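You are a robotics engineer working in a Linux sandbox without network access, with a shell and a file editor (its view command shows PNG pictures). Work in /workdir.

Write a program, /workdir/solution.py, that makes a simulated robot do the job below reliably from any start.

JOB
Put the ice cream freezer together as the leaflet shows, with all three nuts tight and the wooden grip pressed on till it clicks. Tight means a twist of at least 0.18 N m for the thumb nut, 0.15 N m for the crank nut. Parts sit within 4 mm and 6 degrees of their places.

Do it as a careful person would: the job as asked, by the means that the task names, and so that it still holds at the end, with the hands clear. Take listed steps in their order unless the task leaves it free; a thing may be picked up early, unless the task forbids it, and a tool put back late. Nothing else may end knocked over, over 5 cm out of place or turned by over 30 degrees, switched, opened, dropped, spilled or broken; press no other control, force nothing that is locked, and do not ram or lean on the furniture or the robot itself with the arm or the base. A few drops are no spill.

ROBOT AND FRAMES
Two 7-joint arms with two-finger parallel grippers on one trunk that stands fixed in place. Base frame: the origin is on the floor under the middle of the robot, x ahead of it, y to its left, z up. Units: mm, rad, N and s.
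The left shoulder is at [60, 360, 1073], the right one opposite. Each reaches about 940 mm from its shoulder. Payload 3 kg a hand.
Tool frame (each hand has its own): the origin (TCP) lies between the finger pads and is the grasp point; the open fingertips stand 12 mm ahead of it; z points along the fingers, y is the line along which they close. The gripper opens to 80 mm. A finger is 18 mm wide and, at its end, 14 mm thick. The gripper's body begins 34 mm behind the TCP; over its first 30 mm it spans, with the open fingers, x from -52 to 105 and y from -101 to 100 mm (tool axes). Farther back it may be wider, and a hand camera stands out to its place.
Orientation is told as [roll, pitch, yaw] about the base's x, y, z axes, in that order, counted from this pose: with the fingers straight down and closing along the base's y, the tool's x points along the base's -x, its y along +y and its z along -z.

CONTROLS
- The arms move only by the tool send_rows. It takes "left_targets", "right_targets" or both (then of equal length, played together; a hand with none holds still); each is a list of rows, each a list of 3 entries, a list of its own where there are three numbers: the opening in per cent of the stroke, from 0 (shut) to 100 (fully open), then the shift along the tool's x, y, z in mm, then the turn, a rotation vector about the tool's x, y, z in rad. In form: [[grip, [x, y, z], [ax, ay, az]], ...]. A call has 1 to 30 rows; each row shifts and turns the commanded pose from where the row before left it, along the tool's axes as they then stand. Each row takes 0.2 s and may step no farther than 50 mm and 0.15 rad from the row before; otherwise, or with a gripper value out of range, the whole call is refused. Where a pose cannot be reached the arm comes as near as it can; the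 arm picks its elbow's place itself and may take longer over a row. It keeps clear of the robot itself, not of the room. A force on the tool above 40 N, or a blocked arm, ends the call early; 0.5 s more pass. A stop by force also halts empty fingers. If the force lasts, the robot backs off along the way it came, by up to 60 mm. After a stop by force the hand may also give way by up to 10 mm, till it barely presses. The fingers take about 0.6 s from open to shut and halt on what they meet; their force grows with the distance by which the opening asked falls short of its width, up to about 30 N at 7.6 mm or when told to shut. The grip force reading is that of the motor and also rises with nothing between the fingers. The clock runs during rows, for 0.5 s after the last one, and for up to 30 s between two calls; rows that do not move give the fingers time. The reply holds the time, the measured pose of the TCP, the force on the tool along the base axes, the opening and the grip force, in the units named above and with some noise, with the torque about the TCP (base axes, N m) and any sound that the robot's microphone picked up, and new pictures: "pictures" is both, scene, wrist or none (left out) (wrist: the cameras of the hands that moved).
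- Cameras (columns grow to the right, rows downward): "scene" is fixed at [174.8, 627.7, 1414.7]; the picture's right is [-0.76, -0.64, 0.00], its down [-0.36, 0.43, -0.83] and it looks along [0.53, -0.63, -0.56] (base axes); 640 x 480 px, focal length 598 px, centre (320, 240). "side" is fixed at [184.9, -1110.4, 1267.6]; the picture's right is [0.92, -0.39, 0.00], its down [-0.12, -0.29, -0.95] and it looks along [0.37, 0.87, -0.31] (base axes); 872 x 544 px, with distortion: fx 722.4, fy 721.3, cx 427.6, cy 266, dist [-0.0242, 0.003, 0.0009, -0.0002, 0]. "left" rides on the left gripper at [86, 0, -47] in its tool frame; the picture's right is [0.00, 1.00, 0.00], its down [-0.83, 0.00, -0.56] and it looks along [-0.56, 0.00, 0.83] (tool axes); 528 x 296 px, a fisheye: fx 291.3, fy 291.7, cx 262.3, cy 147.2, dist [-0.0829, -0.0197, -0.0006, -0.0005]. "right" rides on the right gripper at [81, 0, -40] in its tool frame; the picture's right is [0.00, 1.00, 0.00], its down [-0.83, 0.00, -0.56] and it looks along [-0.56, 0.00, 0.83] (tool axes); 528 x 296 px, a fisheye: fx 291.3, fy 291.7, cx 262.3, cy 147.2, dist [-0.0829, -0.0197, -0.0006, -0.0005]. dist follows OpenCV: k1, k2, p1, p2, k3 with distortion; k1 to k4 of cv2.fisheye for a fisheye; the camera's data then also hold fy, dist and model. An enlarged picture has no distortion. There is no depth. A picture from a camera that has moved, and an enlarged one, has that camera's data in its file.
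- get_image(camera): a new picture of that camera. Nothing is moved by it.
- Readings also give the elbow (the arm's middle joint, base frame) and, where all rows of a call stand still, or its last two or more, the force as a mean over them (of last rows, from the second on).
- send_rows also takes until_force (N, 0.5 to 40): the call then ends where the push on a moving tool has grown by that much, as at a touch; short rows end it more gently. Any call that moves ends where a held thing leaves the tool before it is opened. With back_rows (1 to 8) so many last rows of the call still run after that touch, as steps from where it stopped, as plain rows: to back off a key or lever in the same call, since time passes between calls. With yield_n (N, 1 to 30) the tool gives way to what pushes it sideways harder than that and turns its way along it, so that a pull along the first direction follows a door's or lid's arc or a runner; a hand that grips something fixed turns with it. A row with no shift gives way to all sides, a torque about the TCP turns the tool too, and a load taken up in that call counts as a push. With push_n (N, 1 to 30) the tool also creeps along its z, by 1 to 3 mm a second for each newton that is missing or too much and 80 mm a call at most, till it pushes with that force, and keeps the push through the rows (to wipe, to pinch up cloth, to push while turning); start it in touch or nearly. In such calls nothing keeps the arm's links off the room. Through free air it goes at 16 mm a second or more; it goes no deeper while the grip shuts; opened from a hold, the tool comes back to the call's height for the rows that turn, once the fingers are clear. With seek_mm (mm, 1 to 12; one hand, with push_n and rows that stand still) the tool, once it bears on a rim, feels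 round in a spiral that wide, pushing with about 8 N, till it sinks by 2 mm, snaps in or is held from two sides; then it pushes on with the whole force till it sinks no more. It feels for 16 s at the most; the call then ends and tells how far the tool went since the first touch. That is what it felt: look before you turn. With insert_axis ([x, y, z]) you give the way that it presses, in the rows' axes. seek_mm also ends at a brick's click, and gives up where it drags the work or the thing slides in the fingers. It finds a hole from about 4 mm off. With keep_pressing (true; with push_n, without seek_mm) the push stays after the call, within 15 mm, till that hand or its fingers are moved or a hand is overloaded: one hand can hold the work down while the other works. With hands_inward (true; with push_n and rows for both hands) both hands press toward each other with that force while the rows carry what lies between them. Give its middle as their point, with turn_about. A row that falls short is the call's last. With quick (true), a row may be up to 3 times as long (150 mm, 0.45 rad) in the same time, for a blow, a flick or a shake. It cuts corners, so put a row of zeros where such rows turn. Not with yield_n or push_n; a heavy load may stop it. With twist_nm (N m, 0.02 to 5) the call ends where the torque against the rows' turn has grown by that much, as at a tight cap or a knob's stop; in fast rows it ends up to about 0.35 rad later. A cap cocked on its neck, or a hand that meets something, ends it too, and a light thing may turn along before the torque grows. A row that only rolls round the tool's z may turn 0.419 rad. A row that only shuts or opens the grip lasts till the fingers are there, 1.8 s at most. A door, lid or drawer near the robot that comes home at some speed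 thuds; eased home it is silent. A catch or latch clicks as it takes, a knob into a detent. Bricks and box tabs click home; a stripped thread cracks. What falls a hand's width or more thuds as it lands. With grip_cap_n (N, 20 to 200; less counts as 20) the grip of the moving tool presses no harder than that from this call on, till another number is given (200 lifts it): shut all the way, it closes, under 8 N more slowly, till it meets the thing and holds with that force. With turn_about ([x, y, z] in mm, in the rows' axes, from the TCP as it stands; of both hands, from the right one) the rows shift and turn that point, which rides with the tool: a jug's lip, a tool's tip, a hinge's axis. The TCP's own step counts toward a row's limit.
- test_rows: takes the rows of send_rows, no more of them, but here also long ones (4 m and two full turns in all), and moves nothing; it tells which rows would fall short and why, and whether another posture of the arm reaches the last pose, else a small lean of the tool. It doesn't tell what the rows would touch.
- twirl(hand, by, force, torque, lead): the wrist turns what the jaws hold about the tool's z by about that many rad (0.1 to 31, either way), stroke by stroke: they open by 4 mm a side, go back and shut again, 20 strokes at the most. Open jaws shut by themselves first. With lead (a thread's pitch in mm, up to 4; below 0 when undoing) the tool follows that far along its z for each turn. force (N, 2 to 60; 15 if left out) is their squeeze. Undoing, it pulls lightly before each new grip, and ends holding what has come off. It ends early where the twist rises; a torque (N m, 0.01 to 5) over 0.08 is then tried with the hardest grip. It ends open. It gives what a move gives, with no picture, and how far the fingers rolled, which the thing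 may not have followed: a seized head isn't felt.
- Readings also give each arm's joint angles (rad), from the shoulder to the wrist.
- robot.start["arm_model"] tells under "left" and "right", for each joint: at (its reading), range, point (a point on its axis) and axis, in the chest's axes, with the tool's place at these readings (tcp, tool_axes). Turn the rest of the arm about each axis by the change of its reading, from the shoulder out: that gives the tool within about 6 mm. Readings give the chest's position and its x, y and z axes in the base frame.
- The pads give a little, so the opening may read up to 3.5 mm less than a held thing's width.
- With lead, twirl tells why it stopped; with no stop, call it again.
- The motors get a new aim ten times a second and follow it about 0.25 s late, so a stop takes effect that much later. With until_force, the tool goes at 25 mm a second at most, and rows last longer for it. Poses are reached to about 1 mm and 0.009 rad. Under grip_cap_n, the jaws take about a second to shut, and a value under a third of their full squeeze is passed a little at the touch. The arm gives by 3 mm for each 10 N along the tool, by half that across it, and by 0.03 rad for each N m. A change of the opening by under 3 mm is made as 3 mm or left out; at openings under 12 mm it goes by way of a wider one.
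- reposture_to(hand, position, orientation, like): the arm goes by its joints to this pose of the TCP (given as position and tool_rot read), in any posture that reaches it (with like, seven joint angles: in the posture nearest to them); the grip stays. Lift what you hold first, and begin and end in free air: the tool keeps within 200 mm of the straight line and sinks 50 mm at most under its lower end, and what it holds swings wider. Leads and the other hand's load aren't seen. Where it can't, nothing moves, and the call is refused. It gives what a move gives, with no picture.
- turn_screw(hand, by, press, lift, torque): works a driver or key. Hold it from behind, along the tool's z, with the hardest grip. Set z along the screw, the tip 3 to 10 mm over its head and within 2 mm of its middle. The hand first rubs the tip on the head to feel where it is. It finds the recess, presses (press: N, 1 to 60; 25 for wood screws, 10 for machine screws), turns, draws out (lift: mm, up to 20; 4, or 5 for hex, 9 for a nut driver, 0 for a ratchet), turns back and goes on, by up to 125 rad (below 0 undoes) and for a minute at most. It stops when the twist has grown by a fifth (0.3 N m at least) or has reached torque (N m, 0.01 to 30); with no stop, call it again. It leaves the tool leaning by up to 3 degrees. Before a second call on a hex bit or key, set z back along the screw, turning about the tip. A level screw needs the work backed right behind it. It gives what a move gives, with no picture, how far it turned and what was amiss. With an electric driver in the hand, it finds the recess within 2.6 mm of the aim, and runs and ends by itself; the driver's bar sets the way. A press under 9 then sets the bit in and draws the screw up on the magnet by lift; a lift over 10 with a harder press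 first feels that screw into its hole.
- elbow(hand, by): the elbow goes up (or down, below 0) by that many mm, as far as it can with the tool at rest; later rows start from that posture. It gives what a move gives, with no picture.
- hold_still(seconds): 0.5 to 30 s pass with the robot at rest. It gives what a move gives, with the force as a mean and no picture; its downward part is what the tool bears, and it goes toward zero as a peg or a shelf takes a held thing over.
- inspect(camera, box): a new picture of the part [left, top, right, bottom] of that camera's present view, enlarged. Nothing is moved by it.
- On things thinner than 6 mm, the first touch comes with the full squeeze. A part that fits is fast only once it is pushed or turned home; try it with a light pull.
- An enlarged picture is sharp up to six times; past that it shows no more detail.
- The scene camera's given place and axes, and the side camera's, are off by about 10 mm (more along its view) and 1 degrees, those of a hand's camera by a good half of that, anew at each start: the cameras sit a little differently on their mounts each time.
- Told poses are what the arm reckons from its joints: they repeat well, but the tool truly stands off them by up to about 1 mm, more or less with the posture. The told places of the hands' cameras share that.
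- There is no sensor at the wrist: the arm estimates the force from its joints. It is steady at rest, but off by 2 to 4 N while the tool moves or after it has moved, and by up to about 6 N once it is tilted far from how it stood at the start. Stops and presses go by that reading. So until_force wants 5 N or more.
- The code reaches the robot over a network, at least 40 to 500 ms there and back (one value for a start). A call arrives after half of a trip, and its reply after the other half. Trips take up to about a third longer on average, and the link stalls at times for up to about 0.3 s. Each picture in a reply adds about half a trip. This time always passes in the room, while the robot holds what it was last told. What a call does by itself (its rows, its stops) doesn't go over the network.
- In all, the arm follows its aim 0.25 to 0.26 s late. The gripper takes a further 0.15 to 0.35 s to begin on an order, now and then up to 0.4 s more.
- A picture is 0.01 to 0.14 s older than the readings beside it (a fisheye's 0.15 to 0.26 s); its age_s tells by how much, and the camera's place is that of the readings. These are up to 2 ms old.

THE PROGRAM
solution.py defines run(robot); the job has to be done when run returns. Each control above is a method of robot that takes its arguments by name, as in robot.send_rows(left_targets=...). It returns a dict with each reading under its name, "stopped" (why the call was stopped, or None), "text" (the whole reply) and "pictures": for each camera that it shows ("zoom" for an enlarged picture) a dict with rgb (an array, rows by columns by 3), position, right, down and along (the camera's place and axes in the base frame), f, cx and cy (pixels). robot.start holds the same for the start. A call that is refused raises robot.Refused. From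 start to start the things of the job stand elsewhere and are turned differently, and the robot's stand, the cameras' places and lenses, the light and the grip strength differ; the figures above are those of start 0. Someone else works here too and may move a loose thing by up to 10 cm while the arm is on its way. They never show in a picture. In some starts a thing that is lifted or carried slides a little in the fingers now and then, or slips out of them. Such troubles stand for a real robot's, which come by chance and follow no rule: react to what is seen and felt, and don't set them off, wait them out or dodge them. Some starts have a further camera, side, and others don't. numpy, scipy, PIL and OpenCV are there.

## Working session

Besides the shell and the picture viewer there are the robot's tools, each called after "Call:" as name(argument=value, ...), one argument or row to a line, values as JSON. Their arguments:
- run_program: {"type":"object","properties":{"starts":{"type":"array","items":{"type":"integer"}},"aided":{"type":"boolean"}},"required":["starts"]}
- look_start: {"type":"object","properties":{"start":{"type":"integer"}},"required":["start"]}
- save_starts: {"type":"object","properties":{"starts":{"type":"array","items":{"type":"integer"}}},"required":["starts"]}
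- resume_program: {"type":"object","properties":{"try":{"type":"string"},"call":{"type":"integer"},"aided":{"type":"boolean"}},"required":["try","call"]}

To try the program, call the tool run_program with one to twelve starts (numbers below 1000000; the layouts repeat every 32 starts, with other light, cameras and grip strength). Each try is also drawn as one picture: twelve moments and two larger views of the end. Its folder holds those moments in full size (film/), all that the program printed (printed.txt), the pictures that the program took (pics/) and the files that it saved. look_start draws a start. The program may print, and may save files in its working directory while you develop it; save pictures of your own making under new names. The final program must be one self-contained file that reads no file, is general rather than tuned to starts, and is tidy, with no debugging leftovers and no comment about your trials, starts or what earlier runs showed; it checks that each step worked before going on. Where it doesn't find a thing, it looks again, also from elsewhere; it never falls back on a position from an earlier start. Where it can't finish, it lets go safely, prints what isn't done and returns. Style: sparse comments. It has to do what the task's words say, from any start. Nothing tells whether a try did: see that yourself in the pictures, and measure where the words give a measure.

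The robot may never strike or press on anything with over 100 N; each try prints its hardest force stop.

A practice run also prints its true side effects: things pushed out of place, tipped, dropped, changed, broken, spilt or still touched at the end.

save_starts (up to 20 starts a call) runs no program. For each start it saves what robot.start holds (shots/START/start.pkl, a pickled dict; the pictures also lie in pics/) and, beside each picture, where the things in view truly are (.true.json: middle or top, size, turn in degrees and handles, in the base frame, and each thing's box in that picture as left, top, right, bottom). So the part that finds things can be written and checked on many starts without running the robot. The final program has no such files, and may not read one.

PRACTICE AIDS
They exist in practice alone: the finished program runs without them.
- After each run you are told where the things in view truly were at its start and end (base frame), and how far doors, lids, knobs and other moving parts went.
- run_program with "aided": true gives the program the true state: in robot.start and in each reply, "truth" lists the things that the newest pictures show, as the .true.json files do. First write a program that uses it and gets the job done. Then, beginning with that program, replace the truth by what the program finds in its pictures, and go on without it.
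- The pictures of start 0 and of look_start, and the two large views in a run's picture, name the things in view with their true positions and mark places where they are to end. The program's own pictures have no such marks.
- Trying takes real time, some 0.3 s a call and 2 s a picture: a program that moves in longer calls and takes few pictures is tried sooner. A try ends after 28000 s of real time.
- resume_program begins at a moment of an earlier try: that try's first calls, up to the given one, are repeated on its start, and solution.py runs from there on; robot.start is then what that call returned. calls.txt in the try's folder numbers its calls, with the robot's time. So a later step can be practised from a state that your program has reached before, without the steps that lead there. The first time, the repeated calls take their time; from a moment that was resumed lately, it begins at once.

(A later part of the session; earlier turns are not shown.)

```bash
cd /workdir; cat src/c_vision.py src/d_parts.py
```

```text
# ---------------------------------------------------------------- vision

class View:
    """An undistorted picture of a hand camera, whose true seat on the hand is `mount`."""

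    def __init__(self, picture, mount, covers=()):
        self.rgb, self.mount, self.covers = picture['rgb'], mount, list(covers)
        self.f, self.centre = picture['f'], np.array([picture['cx'], picture['cy']])
        self.size = np.array(self.rgb.shape[1::-1])
        self.tool = camera_frame(picture) @ inv(mount.guess)
        self.soft = cv2.GaussianBlur(np.sqrt(self.rgb.astype(np.float32) + 8), (0, 0), 0.8)

    @property
    def camera(self):
        return self.tool @ self.mount.T

    def project(self, P):
        v = apply(inv(self.camera), P)
        return v[..., :2] / np.maximum(v[..., 2:], 1) * self.f + self.centre

    def scale(self, point):
        """Pixels for each mm at that point."""
        return self.f / max(apply(inv(self.camera), point)[2], 40)

    def inside(self, u, margin=0):
        return np.all((u >= margin) & (u < self.size - 1 - margin), axis=-1)

    def covered(self, P, others=()):
        hidden = np.zeros(len(P), bool)
        for shape, T in [*self.covers, *others]:
            hidden |= shape.hides(apply(inv(T), P), apply(inv(T), self.camera[:3, 3]))
        return hidden

    def outline(self, shape, T):
        """Edge points of the shape in its own frame, and the edges' normals in the picture."""
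        edges = shape.outline(T, self.camera[:3, 3])
        P = edges[:, :3]
        along = self.project(apply(T, P + 0.1 * edges[:, 3:])) - self.project(apply(T, P))
        length = norm(along, axis=1) + 1e-9
        keep = length > 0.25 * np.median(length)
        return P[keep], (along[:, ::-1] * [-1, 1] / length[:, None])[keep]

    def shown(self, shape, T, others):
        """The share of the shape's edges that nothing else hides."""
        P = apply(T, self.outline(shape, T)[0])
        return np.mean(self.inside(self.project(P), 4) & ~self.covered(P, others))

    def nearest_edges(self, u, normal, width):
        """Offset along each normal to the most likely edge in the picture, and its strength."""
        steps = np.arange(-width - 1, width + 1.01, 0.5)
        profile = 0
        for k in (-1.5, 0, 1.5):
            q = (u + k * normal[:, ::-1] * [-1, 1])[:, None] + steps[:, None] * normal[:, None]
            profile = profile + cv2.remap(self.soft, q.astype(np.float32), None, cv2.INTER_LINEAR) / 3
        g, steps = norm(profile[:, 2:] - profile[:, :-2], axis=2), steps[1:-1]
        peak = (g[:, 1:-1] >= g[:, 2:]) & (g[:, 1:-1] > g[:, :-2])
        merit = peak * np.sqrt(g[:, 1:-1]) * np.exp(-(steps[1:-1] / width) ** 2)
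        i, j = np.arange(len(u)), merit.argmax(1) + 1
        a, b, c = g[i, j - 1], g[i, j], g[i, j + 1]
        return steps[j] + 0.25 * ((a - c) / np.minimum(a - 2 * b + c, -1e-6)).clip(-2, 2), b * peak.any(1)

    @cached_property
    def gradients(self):
        return [cv2.Sobel(self.soft, cv2.CV_32F, dx, 1 - dx) / 8 for dx in (1, 0)]

    @cached_property
    def grain(self):
        return 0.04 + 2 * float(np.percentile(norm(self.gradients[0], axis=2), 40))

    @cached_property
    def tints(self):
        """Brightness, redness and yellowness of each pixel, as logarithms against the table's."""
        colour = 2 * np.log(self.soft)
        u = self.project(grid(np.arange(*TABLE_X, 10), np.arange(*TABLE_Y, 10), [TABLE]))
        u = u[self.inside(u)].astype(int)
        colour = colour - np.median(colour[u[:, 1], u[:, 0]], axis=0)
        return colour @ np.array([[1 / 3, 1 / 3, 1 / 3], [1, -1, 0], [-1, 2, -1]]).T

    def tinted(self, tint):
        return np.all((self.tints > tint[0]) & (self.tints < tint[1]), axis=-1)

    def share(self, tint, P, others):
        """How many of the points in sight have the tint."""
        u = self.project(P)
        u = u[self.inside(u) & ~self.covered(P, others)].astype(int)
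        return self.tinted(tint)[u[:, 1], u[:, 0]].sum() / max(len(u), 1)

    def edge_maps(self, tolerance):
        """For eight directions, how much more an edge stands out near each pixel than round about."""
        gx, gy = self.gradients
        g = [norm(gx * np.cos(k * pi / 8) + gy * np.sin(k * pi / 8), axis=2) for k in range(8)]
        disc = cv2.getStructuringElement(cv2.MORPH_ELLIPSE, (2 * tolerance + 1,) * 2)
        maps = []
        for k in range(8):
            clear = np.maximum(g[k] - 1.5 * g[k - 4], 0) ** 2
            near = cv2.dilate((clear / (clear + (1.5 * self.grain) ** 2)).astype(np.float32), disc)
            maps.append(near - 0.7 * cv2.blur(near, (12 * tolerance + 9,) * 2))
        return np.array(maps)


def camera_frame(picture):
    axes = np.array([picture['right'], picture['down'], picture['along']]).T
    return frame(Rotation.from_matrix(axes).as_matrix(), picture['position'])


class Sight:
    """A shape in a view; it is placed in the tool's frame if it rides on the hand."""

    def __init__(self, view, shape, placement, riding=False, behind=(), trust=0.3):
        self.view, self.shape, self.placement, self.behind = view, shape, placement, behind
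        self.parent = view.tool if riding else np.eye(4)
        self.trust, self.count, self.agreement = trust, 0, 0.0

    @property
    def T(self):
        return self.parent @ self.placement.T

    def associate(self, width):
        view, T = self.view, self.T
        P, normal = view.outline(self.shape, T)
        u = view.project(apply(T, P))
        keep = view.inside(u, 4) & ~view.covered(apply(T, P), self.behind)
        self.points, self.normal, self.count = P[keep], normal[keep], keep.sum()
        if self.count:
            offset, strength = view.nearest_edges(u[keep], self.normal, width)
            self.found = u[keep] + offset[:, None] * self.normal
            self.weight = (strength > view.grain) * np.minimum(strength / (5 * view.grain), 1)

    def linearise(self):
        """Residuals in pixels, and their slopes by the shape's placement and by the camera's."""
        view, T, camera = self.view, self.T, self.view.camera
        X = apply(T, self.points)
        v = apply(inv(camera), X)
        residual = np.sum((view.project(X) - self.found) * self.normal, axis=1)
        a = np.c_[self.normal, -np.sum(self.normal * v[:, :2], axis=1) / v[:, 2]]
        a = a * view.f / v[:, 2:] @ camera[:3, :3].T
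        slopes = [np.c_[a @ base[:3, :3], np.cross(X - apply(base, p.pivot + p.offset[:3]), a) @ base[:3, :3]]
                  for base, p in ((self.parent, self.placement), (view.tool, view.mount))]
        near = 1 + 0.25 * view.f / np.median(v[:, 2])
        self.agreement = np.mean((abs(residual) < near) & (self.weight > 0))
        return residual, slopes[0], -slopes[1]


def fit(sights, free, widths):
    """Moves the free placements till the shapes' edges lie on those of the pictures."""
    slack = np.concatenate([p.slack for p in free]) + 1e-6
    for width in widths:
        for sight in sights:
            sight.associate(width)
        for _ in range(4):
            H = np.diag(slack ** -2)
            b = H @ np.concatenate([p.offset for p in free])
            for sight in sights:
                if not sight.count:
                    continue
                r, own, mount = sight.linearise()
                J = np.hstack([own * (p is sight.placement) + mount * (p is sight.view.mount) for p in free])
                w = sight.trust * sight.weight / (1 + (r / max(0.6, width / 4)) ** 2)
                H, b = H + J.T @ (w[:, None] * J), b + J.T @ (w * r)
            for p, step in zip(free, np.linalg.solve(H, b).reshape(-1, 6)):
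                p.offset = p.offset - step


def match(view, maps, shape, T, shifts, others=()):
    """How well the shape's edges agree with the picture at each of the shifts from T."""
    P, normal = view.outline(shape, T)
    P, normal = apply(T, P[::1 + len(P) // 200]), normal[::1 + len(P) // 200]
    clear = ~view.covered(P, others)
    direction = np.round(np.arctan2(normal[clear, 1], normal[clear, 0]) * 8 / pi).astype(int) % 8
    u = view.project(P[clear] + shifts[:, None])
    inside = view.inside(u)
    u = np.round(u * inside[..., None]).astype(int)
    total = np.sum(maps[direction, u[..., 1], u[..., 0]] * inside, axis=1)
    return total / np.maximum(inside.sum(1), 0.5 * len(P) + 1)


def locate(views, shape, T, pivot, reach, turns, slack, riding=False, behind=()):
    """Searches round pose T, by shifts up to `reach` and the turns about the pivot, and fits the best.

    Gives the pose, and the share of the edges in sight that the worst picture bears out.
    """
    parents = [view.tool if riding else np.eye(4) for view in views]
    scale = max(view.scale(apply(parent, pivot)) for view, parent in zip(views, parents))
    step = max(0.8, 2.5 / scale, max(reach) / 10)
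    shifts = grid(*[spread(r, step) for r in reach])
    tolerance = int(np.ceil(0.6 * step * scale))
    guesses = [frame(spin(turn), pivot) @ shifted(T, -pivot) for turn in turns]
    scores = -0.03 * norm(shifts, axis=1) / max(reach) - 0.1 * norm(turns, axis=1)[:, None]
    for view, parent in zip(views, parents):
        maps = view.edge_maps(tolerance)
        scores += [match(view, maps, shape, parent @ G, shifts @ parent[:3, :3].T, behind) for G in guesses]
    i, j = np.unravel_index(scores.argmax(), scores.shape)
    placement = Placement(T, slack, pivot)
    placement.offset = np.r_[shifts[j], turns[i]]
    sights = [Sight(view, shape, placement, riding, behind) for view in views]
    fit(sights, [placement], np.geomspace(2 * tolerance + 2, 2.5, 4))
    return placement.T, min(sight.agreement * min(1, sight.count / 8) for sight in sights)


def scan(view, part, stance, others):
    """The likeliest poses of a part that rests on the table in this stance, best first."""
    step = 3 + part.radius / 25
    spots = grid(np.arange(*TABLE_X, step), np.arange(*TABLE_Y, step), [TABLE])
    heart = apply(stance, part.heart)
    u = view.project(spots + heart[2] * UP)
    spots, u = spots[view.inside(u)], u[view.inside(u)].astype(int)
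    if not len(spots):
        return []
    scale = view.scale(spots.mean(0))
    size = int(part.blot * scale) * 2 + 1
    tinted = cv2.blur(view.tinted(part.tint).astype(np.float32), (size, size))
    spots = spots[tinted[u[:, 1], u[:, 0]] > 0.4]
    spots = spots[~view.covered(spots + heart[2] * UP, others)]
    maps = view.edge_maps(int(np.ceil(0.6 * step * scale)))
    span = part.period if lean_of(stance) < 0.01 else 2 * pi
    yaws = spread(span / 2, 1.5 * step / part.radius)
    cells = np.unique(spots // 50, axis=0, return_inverse=True)[1].ravel()
    found = []
    for cell in np.unique(cells):
        here = spots[cells == cell]
        middle = here.mean(0)
        for yaw in yaws:
            T = upright(*middle, yaw) @ upright(*-heart[:2]) @ stance
            score = match(view, maps, part.shape, T, here - middle)
            found.append((score.max(), shifted(T, here[score.argmax()] - middle)))
    return [T for _, T in sorted(found, key=lambda item: -item[0])]


def recognise(view, part, T, others):
    """Fits a part near pose T; gives its pose and how well edges and colour bear it out."""
    turns = spread(0.06 if part.period or lean_of(T) > 0.3 else 0, 4 / part.radius)[:, None] * UP
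    T, agreement = locate([view], part.shape, T, apply(T, part.heart), (8, 8, 0), turns, ON_TABLE, behind=others)
    body = apply(T, part.heart + 0.85 * (part.shape.skin - part.heart))
    around = ring(0, 0, part.radius + 9, 40) + [*apply(T, part.heart)[:2], TABLE]
    plausible = (view.share(part.tint, body, others) > 0.4
                 and view.share(BARE, around, [*others, (part.shape, T)]) > 0.4)
    return T, agreement * plausible * min(1, 2 * view.shown(part.shape, T, others))


# ---------------------------------------------------------------- parts

# Least and greatest brightness, redness and yellowness.
WOOD = (-2, 0.15, -0.3), (0.8, 0.7, 0.33)
BRASS = (-1.2, -0.15, 0.3), (1.2, 0.5, 3)
RED = (-2, 0.6, -3), (1, 3, -0.3)
BLACK = (-5, -0.3, -0.3), (-0.55, 0.3, 0.3)
STEEL = (-1.5, -0.2, -0.25), (2, 0.2, 0.25)
BARE = (-1.2, -0.16, -0.16), (0.42, 0.16, 0.16)


class Part:
    """A kind of thing. It looks the same after a turn by `period`; 0 stands for round.

    Its tint fills much of what is seen within `blot` mm of its `heart`.
    """

    def __init__(self, name, shape, period, tint, heart, blot, holds):
        self.name, self.shape, self.period, self.tint, self.holds = name, shape, period, tint, holds
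        self.heart, self.blot = np.array(heart, float), blot
        self.radius = norm((shape.skin - self.heart)[:, :2], axis=1).max()


class Hold:
    """A pose of the tool in a part's frame, and the width between the pads. A firm one is fit for mounting."""

    def __init__(self, p, yaw, tilt, width, firm=True):
        self.T, self.tilt, self.width, self.firm = tool_pose(p, yaw, tilt), abs(tilt), width, firm
        self.opening = width + 16


COMPASS = np.arange(24) * pi / 12
TILTS = 0, 0.3, -0.3, 0.55, -0.55


def all_round(z, width, offset=0.0, yaws=COMPASS, tilts=TILTS, firm=TILTS):
    return [Hold((-s * np.sin(a), s * np.cos(a), z), a, tilt, width, tilt in firm)
            for a in yaws for s in {offset, -offset} for tilt in tilts]


def across(x, z, width, yaws):
    return [Hold((x, 0, z), a, tilt, width) for a in yaws for tilt in (0, 0.3, -0.3)]


STAVES = [(k + 0.5) * pi / 8 + half for k in range(-3, 3) for half in (0, pi)]
TUB = Part('tub', tub_shape(), pi, WOOD, (0, 0, 90), 50, all_round(127, 9.5, 77, STAVES, [0]))
CAN = Part('can', can_shape(), 0, STEEL, (0, 0, 60), 25, all_round(113, 3.6, 40))
DASHER = Part('dasher', dasher_shape(), pi / 2, STEEL, (0, 0, 60), 36, all_round(152, 11.5))
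LID = Part('lid', lid_shape(), 0, STEEL, (0, 0, 11), 25, all_round(32, 29.2))
BRIDGE = Part('bridge', bridge_shape(), pi, RED, (0, 0, 30), 12,
              across(-26, 38, 23.5, [0]) + across(26, 38, 23.5, [pi]) + all_round(47, 29.2, firm=[]))
CRANK = Part('crank arm', crank_shape(), 2 * pi, RED, (38, 0, 8), 8, across(26, 14.5, 15.4, [0, pi]))
THUMB_NUT = Part('thumb nut', nut_shape(8, 5.8, 12.9, 12.05), 0, BRASS, (0, 0, 12), 9, all_round(17, 25.2, firm=[0]))
CRANK_NUT = Part('crank nut', nut_shape(9.2, 5.1, 14.4, 14), 0, BLACK, (0, 0, 12), 10, all_round(17, 29, firm=[0]))
GRIP = Part('wooden grip', grip_shape(), 0, WOOD, (0, 0, 26), 9, all_round(33, 26.1, firm=[0]))


class Thing:
    """A part in the room. `seat` is its place in the tub's frame, once it is mounted."""

    def __init__(self, part):
        self.part, self.T, self.seat, self.lost = part, None, None, True

    @property
    def skin(self):
        return apply(self.T, self.part.shape.skin)

    @property
    def top(self):
        return self.skin[:, 2].max()

    @property
    def on_table(self):
        return self.skin[:, 2].min() < TABLE + 10

    @property
    def heart(self):
        return apply(self.T, self.part.heart)
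```

```bash
cd /workdir; cat src/e_hand.py
```

```text
# ---------------------------------------------------------------- hands

class Trouble(Exception):
    """A step did not work out."""


class Link:
    """The robot, with its latest readings and all that it has heard."""

    def __init__(self, robot):
        self.robot, self.readings, self.heard = robot, dict(robot.start), ''

    def call(self, control, **arguments):
        reply = getattr(self.robot, control)(**arguments)
        self.readings.update(reply)
        self.heard += str(reply.get('heard', ''))
        return reply


BODY_BOXES = np.array([[(-22, -101, -50), (22, 101, -34)], [(-33, -101, -105), (33, 101, -50)],
                       [(30, -16, -110), (106, 16, -34)], [(-53, -30, -92), (-32, 30, -54)],
                       [(-88, -50, -150), (50, 50, -105)], [(-50, -50, -260), (50, 50, -150)]])


def hand_boxes(opening):
    gap = opening / 2
    fingers = [[(-9, gap, -6), (9, gap + 15, 12)], [(-9, -gap - 15, -6), (9, -gap, 12)],
               [(-10, gap + 8, -36), (10, gap + 26, -6)], [(-10, -gap - 26, -36), (10, -gap - 8, -6)]]
    return np.vstack([fingers, BODY_BOXES])


def box_distance(boxes, T, P):
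    P = apply(inv(T), P)
    P = P[norm(P[:, :2], axis=1) < 136, None]
    return norm(np.maximum(boxes[:, 0] - P, P - boxes[:, 1]).clip(0), axis=2).min(initial=30)


def sag(T, opening):
    """How far the lowest point of the hand lies under the TCP."""
    return -(hand_boxes(opening) * T[2, :3]).min(1).sum(1).min()


class Hand:
    def __init__(self, link, name):
        self.link, self.name, self.side = link, name, 1 if name == 'right' else -1
        self.shoulder = np.array(link.readings['chest position']) + [60, -360 * self.side, 0]
        self.lens = link.readings['pictures'][name]
        self.mount = Placement(inv(self.T) @ camera_frame(self.lens), [12, 6, 10, 0.008, 0.008, 0.008])
        self.jaws, self.still = 80.0, True
        self.load = self.hold = self.carried = None

    def reading(self, name):
        return np.array(self.link.readings[f'{self.name}_{name}'], float)

    @property
    def T(self):
        R = Rotation.from_euler('xyz', self.reading('tool_rot')).as_matrix()
        return frame(R @ DOWNWARD, self.reading('position'))

    def coordinates(self, T):
        """Position, swing off the vertical, and the yaw on the branch that the wrist can take."""
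        R = T[:3, :3] @ DOWNWARD
        yaw, middle = yaw_of(R), self.easy_yaw(T)
        return np.r_[T[:3, 3], turn_of(R @ spin(-yaw * UP)), middle + wrap(yaw - middle)]

    def easy_yaw(self, T):
        x, y, _ = T[:3, 3] - self.shoulder
        return np.arctan2(y, x) + self.side * pi / 4

    def wrist(self, T):
        axis = T[:3, 2]
        flange = T[:3, 3] - 207 * axis
        inward = np.cross(axis, np.cross(self.shoulder - flange, axis))
        return flange + 88 * inward / norm(inward)

    def strain(self, T):
        """Zero for an easy pose, growing toward the limits of the arm and infinite past them."""
        stretch = norm(self.wrist(T) - self.shoulder)
        twist = abs(self.coordinates(T)[6] - self.easy_yaw(T))
        if stretch > 706 or twist > 2.55:
            return np.inf
        return max(0, stretch - 670) / 3 + 10 * max(0, twist - 1.8) + twist

    def clearance(self, T, opening, P):
        """The room between the hand at pose T and the points."""
        if T[2, 3] - sag(T, opening) < TABLE + 1.5:
            return 0.0
        P = P[(norm(P[:, :2] - T[:2, 3], axis=1) < 260) & (P[:, 2] > T[2, 3] - 80)]
        v = P - self.wrist(T)
        axle = np.cross(T[:3, 2], self.wrist(T) - T[:3, 3]) / 88
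        housing = norm(v - (v @ axle).clip(-85, 85)[:, None] * axle, axis=1).min(initial=99) - 62
        return min(box_distance(hand_boxes(opening), T, P), housing)

    def rows(self, steps):
        return [[self.jaws / 0.8, step[:3, 3].tolist(), turn_of(step[:3, :3]).tolist()] for step in steps]

    def send(self, rows, **options):
        """Tells whether the rows were stopped, which is trouble unless the options ask for it."""
        self.still = False
        for k in range(0, len(rows), 30):
            stop = self.link.call('send_rows', **{self.name + '_targets': rows[k:k + 30]}, **options)['stopped']
            if self.load and not self.holding:
                raise Trouble(f'the {self.load.part.name} slipped out of the fingers')
            if stop and not options:
                raise Trouble(stop)
            if stop:
                return True
        return False

    def route(self, poses, pace):
        steps, last = [], self.T
        for goal in poses:
            a = self.coordinates(last)
            way = self.coordinates(goal) - a
            n = 1 + int(max(norm(way[:3]) / pace, (norm(way[3:6]) + abs(way[6])) / 0.09))
            for t in np.arange(1, n + 1) / n:
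                c = a + way * t * t * (3 - 2 * t)
                T = frame(spin(c[3:6]) @ spin(UP * c[6]) @ DOWNWARD, c[:3])
                steps.append(inv(last) @ T)
                last = T
        return self.rows(steps)

    def miss(self, T):
        step = inv(self.T) @ T
        return np.hypot(norm(step[:3, 3]), 70 * norm(turn_of(step[:3, :3])))

    def go(self, *poses, within=2.0, pace=30):
        for _ in range(4):
            self.send(self.route(poses, pace))
            poses = poses[-1:]
            if self.miss(poses[0]) < within:
                return
        if self.miss(poses[0]) > within + 2:
            raise Trouble(f'the {self.name} hand falls short of its aim')

    def feel(self, T, force=7):
        """Goes slowly toward T; tells whether it touched something."""
        return self.send(self.route([T], 6), until_force=force)

    def twist(self, opening, angle):
        """Rows that set the fingers and then follow a thread of 1 mm pitch through the angle."""
        self.jaws, n = opening, 1 + int(abs(angle) / 0.4)
        return self.rows([np.eye(4)] + [upright(z=angle / (2 * pi * n), yaw=angle / n)] * n)

    def let_twist_go(self, opening):
        """Opens the fingers; gives the twist that they bore."""
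        loaded = self.reading('moment')[2]
        self.grip(opening)
        return loaded - self.reading('moment')[2]

    def grip(self, opening):
        self.jaws = min(opening, 80)
        self.send(self.rows([np.eye(4)]))

    @property
    def holding(self):
        width = self.hold.width
        return max(1.5, width - 4) < self.reading('opening') < width + 3

    def rest(self):
        if not self.still:
            self.link.call('hold_still', seconds=0.5)
            self.still = True

    def view(self, box):
        self.rest()
        picture = self.link.call('inspect', camera=self.name, box=[int(v) for v in box])['pictures']['zoom']
        view = View(picture, self.mount)
        view.covers.append((fingers_shape(self.reading('opening'))[0], view.tool))
        return view

    def look(self, P, margin):
        """An enlarged view of the points. Enlargements are square, so a strip sets their size."""
        self.rest()
        v = apply(inv(self.T @ self.mount.T), P)
        u = (v[:, :2] / v[:, 2:].clip(20)).clip(-1.1, 1.1)
        middle = ((u.min(0) + u.max(0)) / 2).clip((-0.9, -0.5), (0.9, 0.5))
        half = max(0.15, abs(u - middle).max() + margin / v[:, 2].mean())
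        u = middle + [(-half, -0.02), (half, 0.02)]
        r = norm(u, axis=1, keepdims=True) + 1e-9
        t, (k1, k2) = np.arctan(r), self.lens['dist'][:2]
        u = u / r * t * (1 + k1 * t ** 2 + k2 * t ** 4) * self.lens['f'] + [self.lens['cx'], self.lens['cy']]
        rows, columns = self.lens['rgb'].shape[:2]
        row = np.clip(u[:, 1].mean(), 6, rows - 6)
        return self.view([max(u[0, 0], 0), row - 6, min(u[1, 0], columns), row + 6])

    def view_fingers(self):
        return self.view([90, 230, 434, 296])

    def find_camera(self, views):
        """Finds the camera's true seat from views of the open fingers; gives the sights that tie it down."""
        edges = fingers_shape(80)[1]
        shifts = grid(spread(14, 1), spread(14, 1), spread(40, 2)) @ self.mount.guess[:3, :3].T
        dark, bright = grid([9], [-47.5, -43, 43, 47.5], [-4, 7]), grid([9], [-52, 52], [-4, 1, 6])
        score = 0
        for view in views:
            score += match(view, view.edge_maps(2), edges, view.tool, -shifts @ view.tool[:3, :3].T)
            for P, sign in ((bright, 1), (dark, -1)):
                u = np.round(view.project(apply(view.tool, P - shifts[:, None]))).astype(int).clip(0, view.size - 1)
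                score += sign * np.log(view.soft.mean(2))[u[..., 1], u[..., 0]].mean(1)
        self.mount.offset[:3] = shifts[score.argmax()]
        sights = [Sight(view, edges, Placement(np.eye(4), np.zeros(6)), riding=True) for view in views]
        fit(sights, [self.mount], (6, 4, 3, 2.5))
        return sights
```

```bash
cd /workdir; cat src/f_bench.py
```

```text
# ---------------------------------------------------------------- finding, taking and moving things

SURE = 0.62
LOOKOUTS = (680, 230), (610, 390), (740, 100)


class Bench:
    """What is known of the things on the table, and the ways to handle them."""

    def __init__(self, robot):
        self.link = Link(robot)
        self.left, self.right = self.hands = [Hand(self.link, name) for name in ('left', 'right')]
        self.things = [Thing(part) for part in
                       (TUB, BRIDGE, LID, CAN, CRANK, THUMB_NUT, THUMB_NUT, DASHER, GRIP, CRANK_NUT)]
        self.tub, self.bridge, self.lid, self.can, self.crank, *self.thumb_nuts = self.things[:7]
        self.dasher, self.grip, self.crank_nut = self.things[7:]
        self.tub.seat = np.eye(4)
        self.site = None

    def others(self, thing=None):
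        held = [hand.load for hand in self.hands]
        return [t for t in self.things if t is not thing and t.T is not None and t not in held]

    def scene(self, thing=None):
        return [(t.part.shape, t.T) for t in self.others(thing) if not t.lost]

    def obstacles(self, thing=None):
        return np.vstack([np.zeros((0, 3))] + [t.skin for t in self.others(thing)])

    def place(self, thing, T):
        """Notes a thing's pose; what is mounted goes with the tub."""
        if thing is self.tub and thing.T is not None:
            for rider in self.others(thing):
                if rider.seat is not None:
                    rider.T = T @ inv(thing.T) @ rider.T
        thing.T, thing.lost = T, False

    def travel(self, hand, T, within=2.0):
        """Goes up, across above all that stands near the way, and down to T."""
        start, P = hand.T, self.obstacles()
        radius, depth = 110, max(sag(G, hand.jaws) for G in (start, T))
        if hand.load:
            skin = apply(hand.carried, hand.load.part.shape.skin)
            radius = max(radius, norm(skin[:, :2], axis=1).max())
            depth = max(depth, *[-(skin @ G[2, :3]).min() for G in (start, T)])
        off = off_way(P, start[:3, 3], T[:3, 3])
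        height = 18 + max(P[off < radius + 25, 2].max(initial=TABLE + 20) + depth,
                          P[off < 240, 2].max(initial=TABLE) - 120)
        hand.go(raised(start, height), raised(T, height), T, within=within)

    def park(self, hand):
        T = tool_pose((540, -460 * hand.side, 1080))
        if hand.miss(T) > 10:
            self.travel(hand, T, within=8)

    def call_up(self, hand):
        self.park(self.left if hand is self.right else self.right)

    def overview(self, hand, lookout=LOOKOUTS[0]):
        hand.jaws = 80
        self.travel(hand, tool_pose((lookout[0], -lookout[1] * hand.side, 1080), tilt=-0.35), within=8)
        return hand.view([72, 0, 452, 296])

    def search(self, thing, views):
        others = self.scene(thing)
        found = [recognise(view, thing.part, T, others) for view in views
                 for T in scan(view, thing.part, np.eye(4), others)[:6]]
        T, score = max(found, key=lambda item: item[1], default=(None, 0))
        if score > SURE:
            self.place(thing, T @ upright(yaw=pi) if thing is self.tub and yaw_of(T) > 0 else T)

    def review(self, view):
        """Checks the things on the table that the view should show, and looks for those that are lost."""
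        for thing in self.others():
            if thing.lost or not thing.on_table:
                continue
            others = self.scene(thing)
            if view.shown(thing.part.shape, thing.T, others) > (0.3 if thing is self.tub else 0.8):
                T, score = recognise(view, thing.part, thing.T, others)
                if score > 0.5:
                    self.place(thing, T)
                thing.lost = score <= 0.5
        for thing in self.things:
            if thing.lost:
                self.search(thing, [view])

    def find(self, thing):
        """Has a fresh look at the thing's side of the table, and goes on looking till it is found."""
        hands = self.hands if thing.T is None or thing.T[1, 3] > 0 else self.hands[::-1]
        for lookout in LOOKOUTS:
            for hand in hands:
                self.call_up(hand)
                self.review(self.overview(hand, lookout))
                if not thing.lost:
                    return
        raise Trouble(f'the {thing.part.name} is nowhere to be seen')

    def get_bearings(self):
        """Finds where the cameras truly sit, from the fingers and the tub, and then all things."""
        fingers = [[hand.view_fingers()] for hand in self.hands]
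        views = []
        for hand, seen in zip(self.hands, fingers):
            hand.go(tool_pose((hand.T[0, 3], -hand.side * LOOKOUTS[0][1], 1080)), within=8)
        for hand, seen in zip(self.hands, fingers):
            views.append(self.overview(hand))
            seen[:] = hand.find_camera(seen + [hand.view_fingers()])
        for thing in self.things:
            self.search(thing, views)
        if self.tub.lost:
            self.find(self.tub)
        for hand, seen in zip(self.hands, fingers):
            self.call_up(hand)
            x, y = np.clip(self.tub.T[:2, 3], (680, -60), (810, 60))
            tub, sights = Placement(self.tub.T, (9, 9, 0.5, 0.001, 0.001, 0.05)), []
            for T in (tool_pose((x - 70, y - 30 * hand.side, 1030)),
                      frame(spin([0, -0.4, 0]), (x - 110, y - 10 * hand.side, 1030)) @ tool_pose(0, 2.6 * hand.side)):
                hand.go(T)
                sights.append(Sight(hand.look(self.tub.skin, 10), TUB.shape, tub, trust=0.05))
            fit(seen + sights, [hand.mount, tub], (8, 6, 4, 3, 2.5))

    def measure(self, hand, thing, views, pivot, reach=6, rise=2, lean=0.002):
        """Fits a thing in close views; the arm's own errors go into its pose."""
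        turns = [UP * a + thing.T[:3, 1] * b for a in spread(0.07 * bool(thing.part.period), 0.035)
                 for b in spread(0.12 * (lean > 0.05), 0.06)]
        T, agreement = locate(views, thing.part.shape, thing.T, pivot, (reach, reach, rise), turns,
                              (reach, reach, rise, lean, lean, 0.06), behind=self.scene(thing))
        if agreement < 0.5:
            thing.lost = thing.seat is None
            raise Trouble(f'the {thing.part.name} is not where it was expected')
        self.place(thing, T)

    def effort(self, hand, hold, T, P, least=5, rises=(0, 30, 70, 120)):
        """How awkward it is to come down to tool pose T among the points; infinite where it can't be done."""
        strain = max(hand.strain(T), hand.strain(shifted(T, UP * rises[-1])))
        room = np.inf
        for rise in rises:
            if strain < np.inf and room >= least:
                room = min(room, hand.clearance(shifted(T, UP * rise), hold.opening, P))
        return strain + 2 * max(0, 22 - room) if room >= least else np.inf

    def grasps(self, thing, P, least=5):
        """The ways to take the thing as (effort, hand, hold), the easiest first."""
        options = [(self.effort(hand, hold, thing.T @ hold.T, P, least) + 50 * hold.tilt, hand, hold)
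                   for hold in thing.part.holds if box_distance(BODY_BOXES, hold.T, thing.part.shape.skin) > 2
                   for hand in self.hands]
        return sorted((option for option in options if option[0] < np.inf), key=lambda option: option[0])

    def take(self, hand, thing, hold):
        self.call_up(hand)
        hand.jaws = hold.opening
        hover = thing.top + 24 - (thing.T @ hold.T)[2, 3]
        views = []
        for rise in (hover + 60, hover):
            T = shifted(thing.T @ hold.T, UP * rise)
            hand.go(T) if views else self.travel(hand, T)
            views.append(hand.look(thing.skin, 12))
            self.measure(hand, thing, views, thing.heart, reach=10 if len(views) == 1 else 4)
        hand.go(shifted(thing.T @ hold.T, UP * (hover - 8)), within=0.6)
        if hand.feel(thing.T @ hold.T):
            raise Trouble(f'something is in the way of the fingers at the {thing.part.name}')
        hand.go(thing.T @ hold.T, within=0.7)
        hand.grip(0)
        hand.hold, hand.carried = hold, inv(hand.T) @ thing.T
        if not hand.holding:
            raise Trouble(f'the fingers missed the {thing.part.name}')
        hand.carried[1, 3] = inv(hold.T)[1, 3]
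        hand.load = thing

    def let_go(self, hand):
        """Opens the fingers and draws them clear of the thing."""
        thing, hand.load = hand.load, None
        self.place(thing, hand.T @ hand.carried)
        hand.grip(hand.hold.opening)
        hand.go(raised(hand.T, thing.top + 30), pace=15)

    def free_places(self, thing, hand):
        """Poses on the table with room round them, off the tub's way and in easy reach, the best first."""
        places = grid(np.arange(580, 861, 12), np.arange(-500, 501, 12), spread(pi / 2, pi / 6))
        places = places[norm(places[:, :2] - hand.shoulder[:2], axis=1) < 740]
        plan = (thing.skin - thing.heart)[::1 + len(thing.skin) // 60] @ [1, 1j, 0]
        P = (places @ [1, 1j, 0])[:, None] + np.exp(1j * places[:, 2:]) * plan
        P = np.stack([P.real, P.imag], axis=-1)
        site = self.tub.T if self.site is None else self.site
        room = np.minimum(off_way(P, self.tub.T[:3, 3], site[:3, 3]) - 175, P[..., 0] - TABLE_X[0] - 25)
        for other in self.others(thing):
            margin = 50 if max(thing.top, other.top) > TABLE + 60 else 20
            room = np.minimum(room, cKDTree(other.skin[:, :2]).query(P)[0] - margin)
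        room = room.min(1)
        cost = norm(places[:, :2] - thing.heart[:2], axis=1) + 20 * abs(places[:, 2]) - 5 * room.clip(0, 25)
        centred = upright(*-thing.part.heart[:2])
        return [upright(x, y, TABLE, yaw_of(thing.T) + turn) @ centred
                for x, y, turn in places[room > 0][np.argsort(cost[room > 0])[:100]]]

    def free_place(self, thing, hand, hold):
        P = self.obstacles(thing)
        return next((T for T in self.free_places(thing, hand) if self.effort(hand, hold, T @ hold.T, P, 10) < 30), None)

    def set_down(self, hand, place):
        thing, T = hand.load, place @ inv(hand.carried)
        self.travel(hand, shifted(T, UP * 12))
        hand.feel(shifted(T, UP * -6), 6)
        self.let_go(hand)
        thing.T = upright(*thing.T[:2, 3], TABLE, yaw_of(thing.T))

    def move_aside(self, thing):
        """Carries the thing to a free place, or else a neighbour that is in the way."""
        self.find(thing)
        loose = [t for t in self.others() if t.seat is None and not t.lost]
        for candidate in sorted(loose, key=lambda t: norm((t.heart - thing.heart)[:2]))[:4]:
            for _, hand, hold in self.grasps(candidate, self.obstacles(candidate))[:12:3]:
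                place = self.free_place(candidate, hand, hold)
                if place is not None:
                    self.take(hand, candidate, hold)
                    self.set_down(hand, place)
                    return
        raise Trouble(f'the {thing.part.name} cannot be moved')

    def recover(self):
        """Leaves both hands empty and clear of the things."""
        for hand in self.hands:
            if hand.load and hand.holding:
                place = self.free_place(hand.load, hand, hand.hold)
                self.set_down(hand, hand.load.T if place is None else place)
                continue
            if hand.load:
                hand.load.lost, hand.load = True, None
            hand.grip(max(hand.jaws, hand.reading('opening') + 12))
            hand.go(raised(hand.T, 1020), within=8)
```

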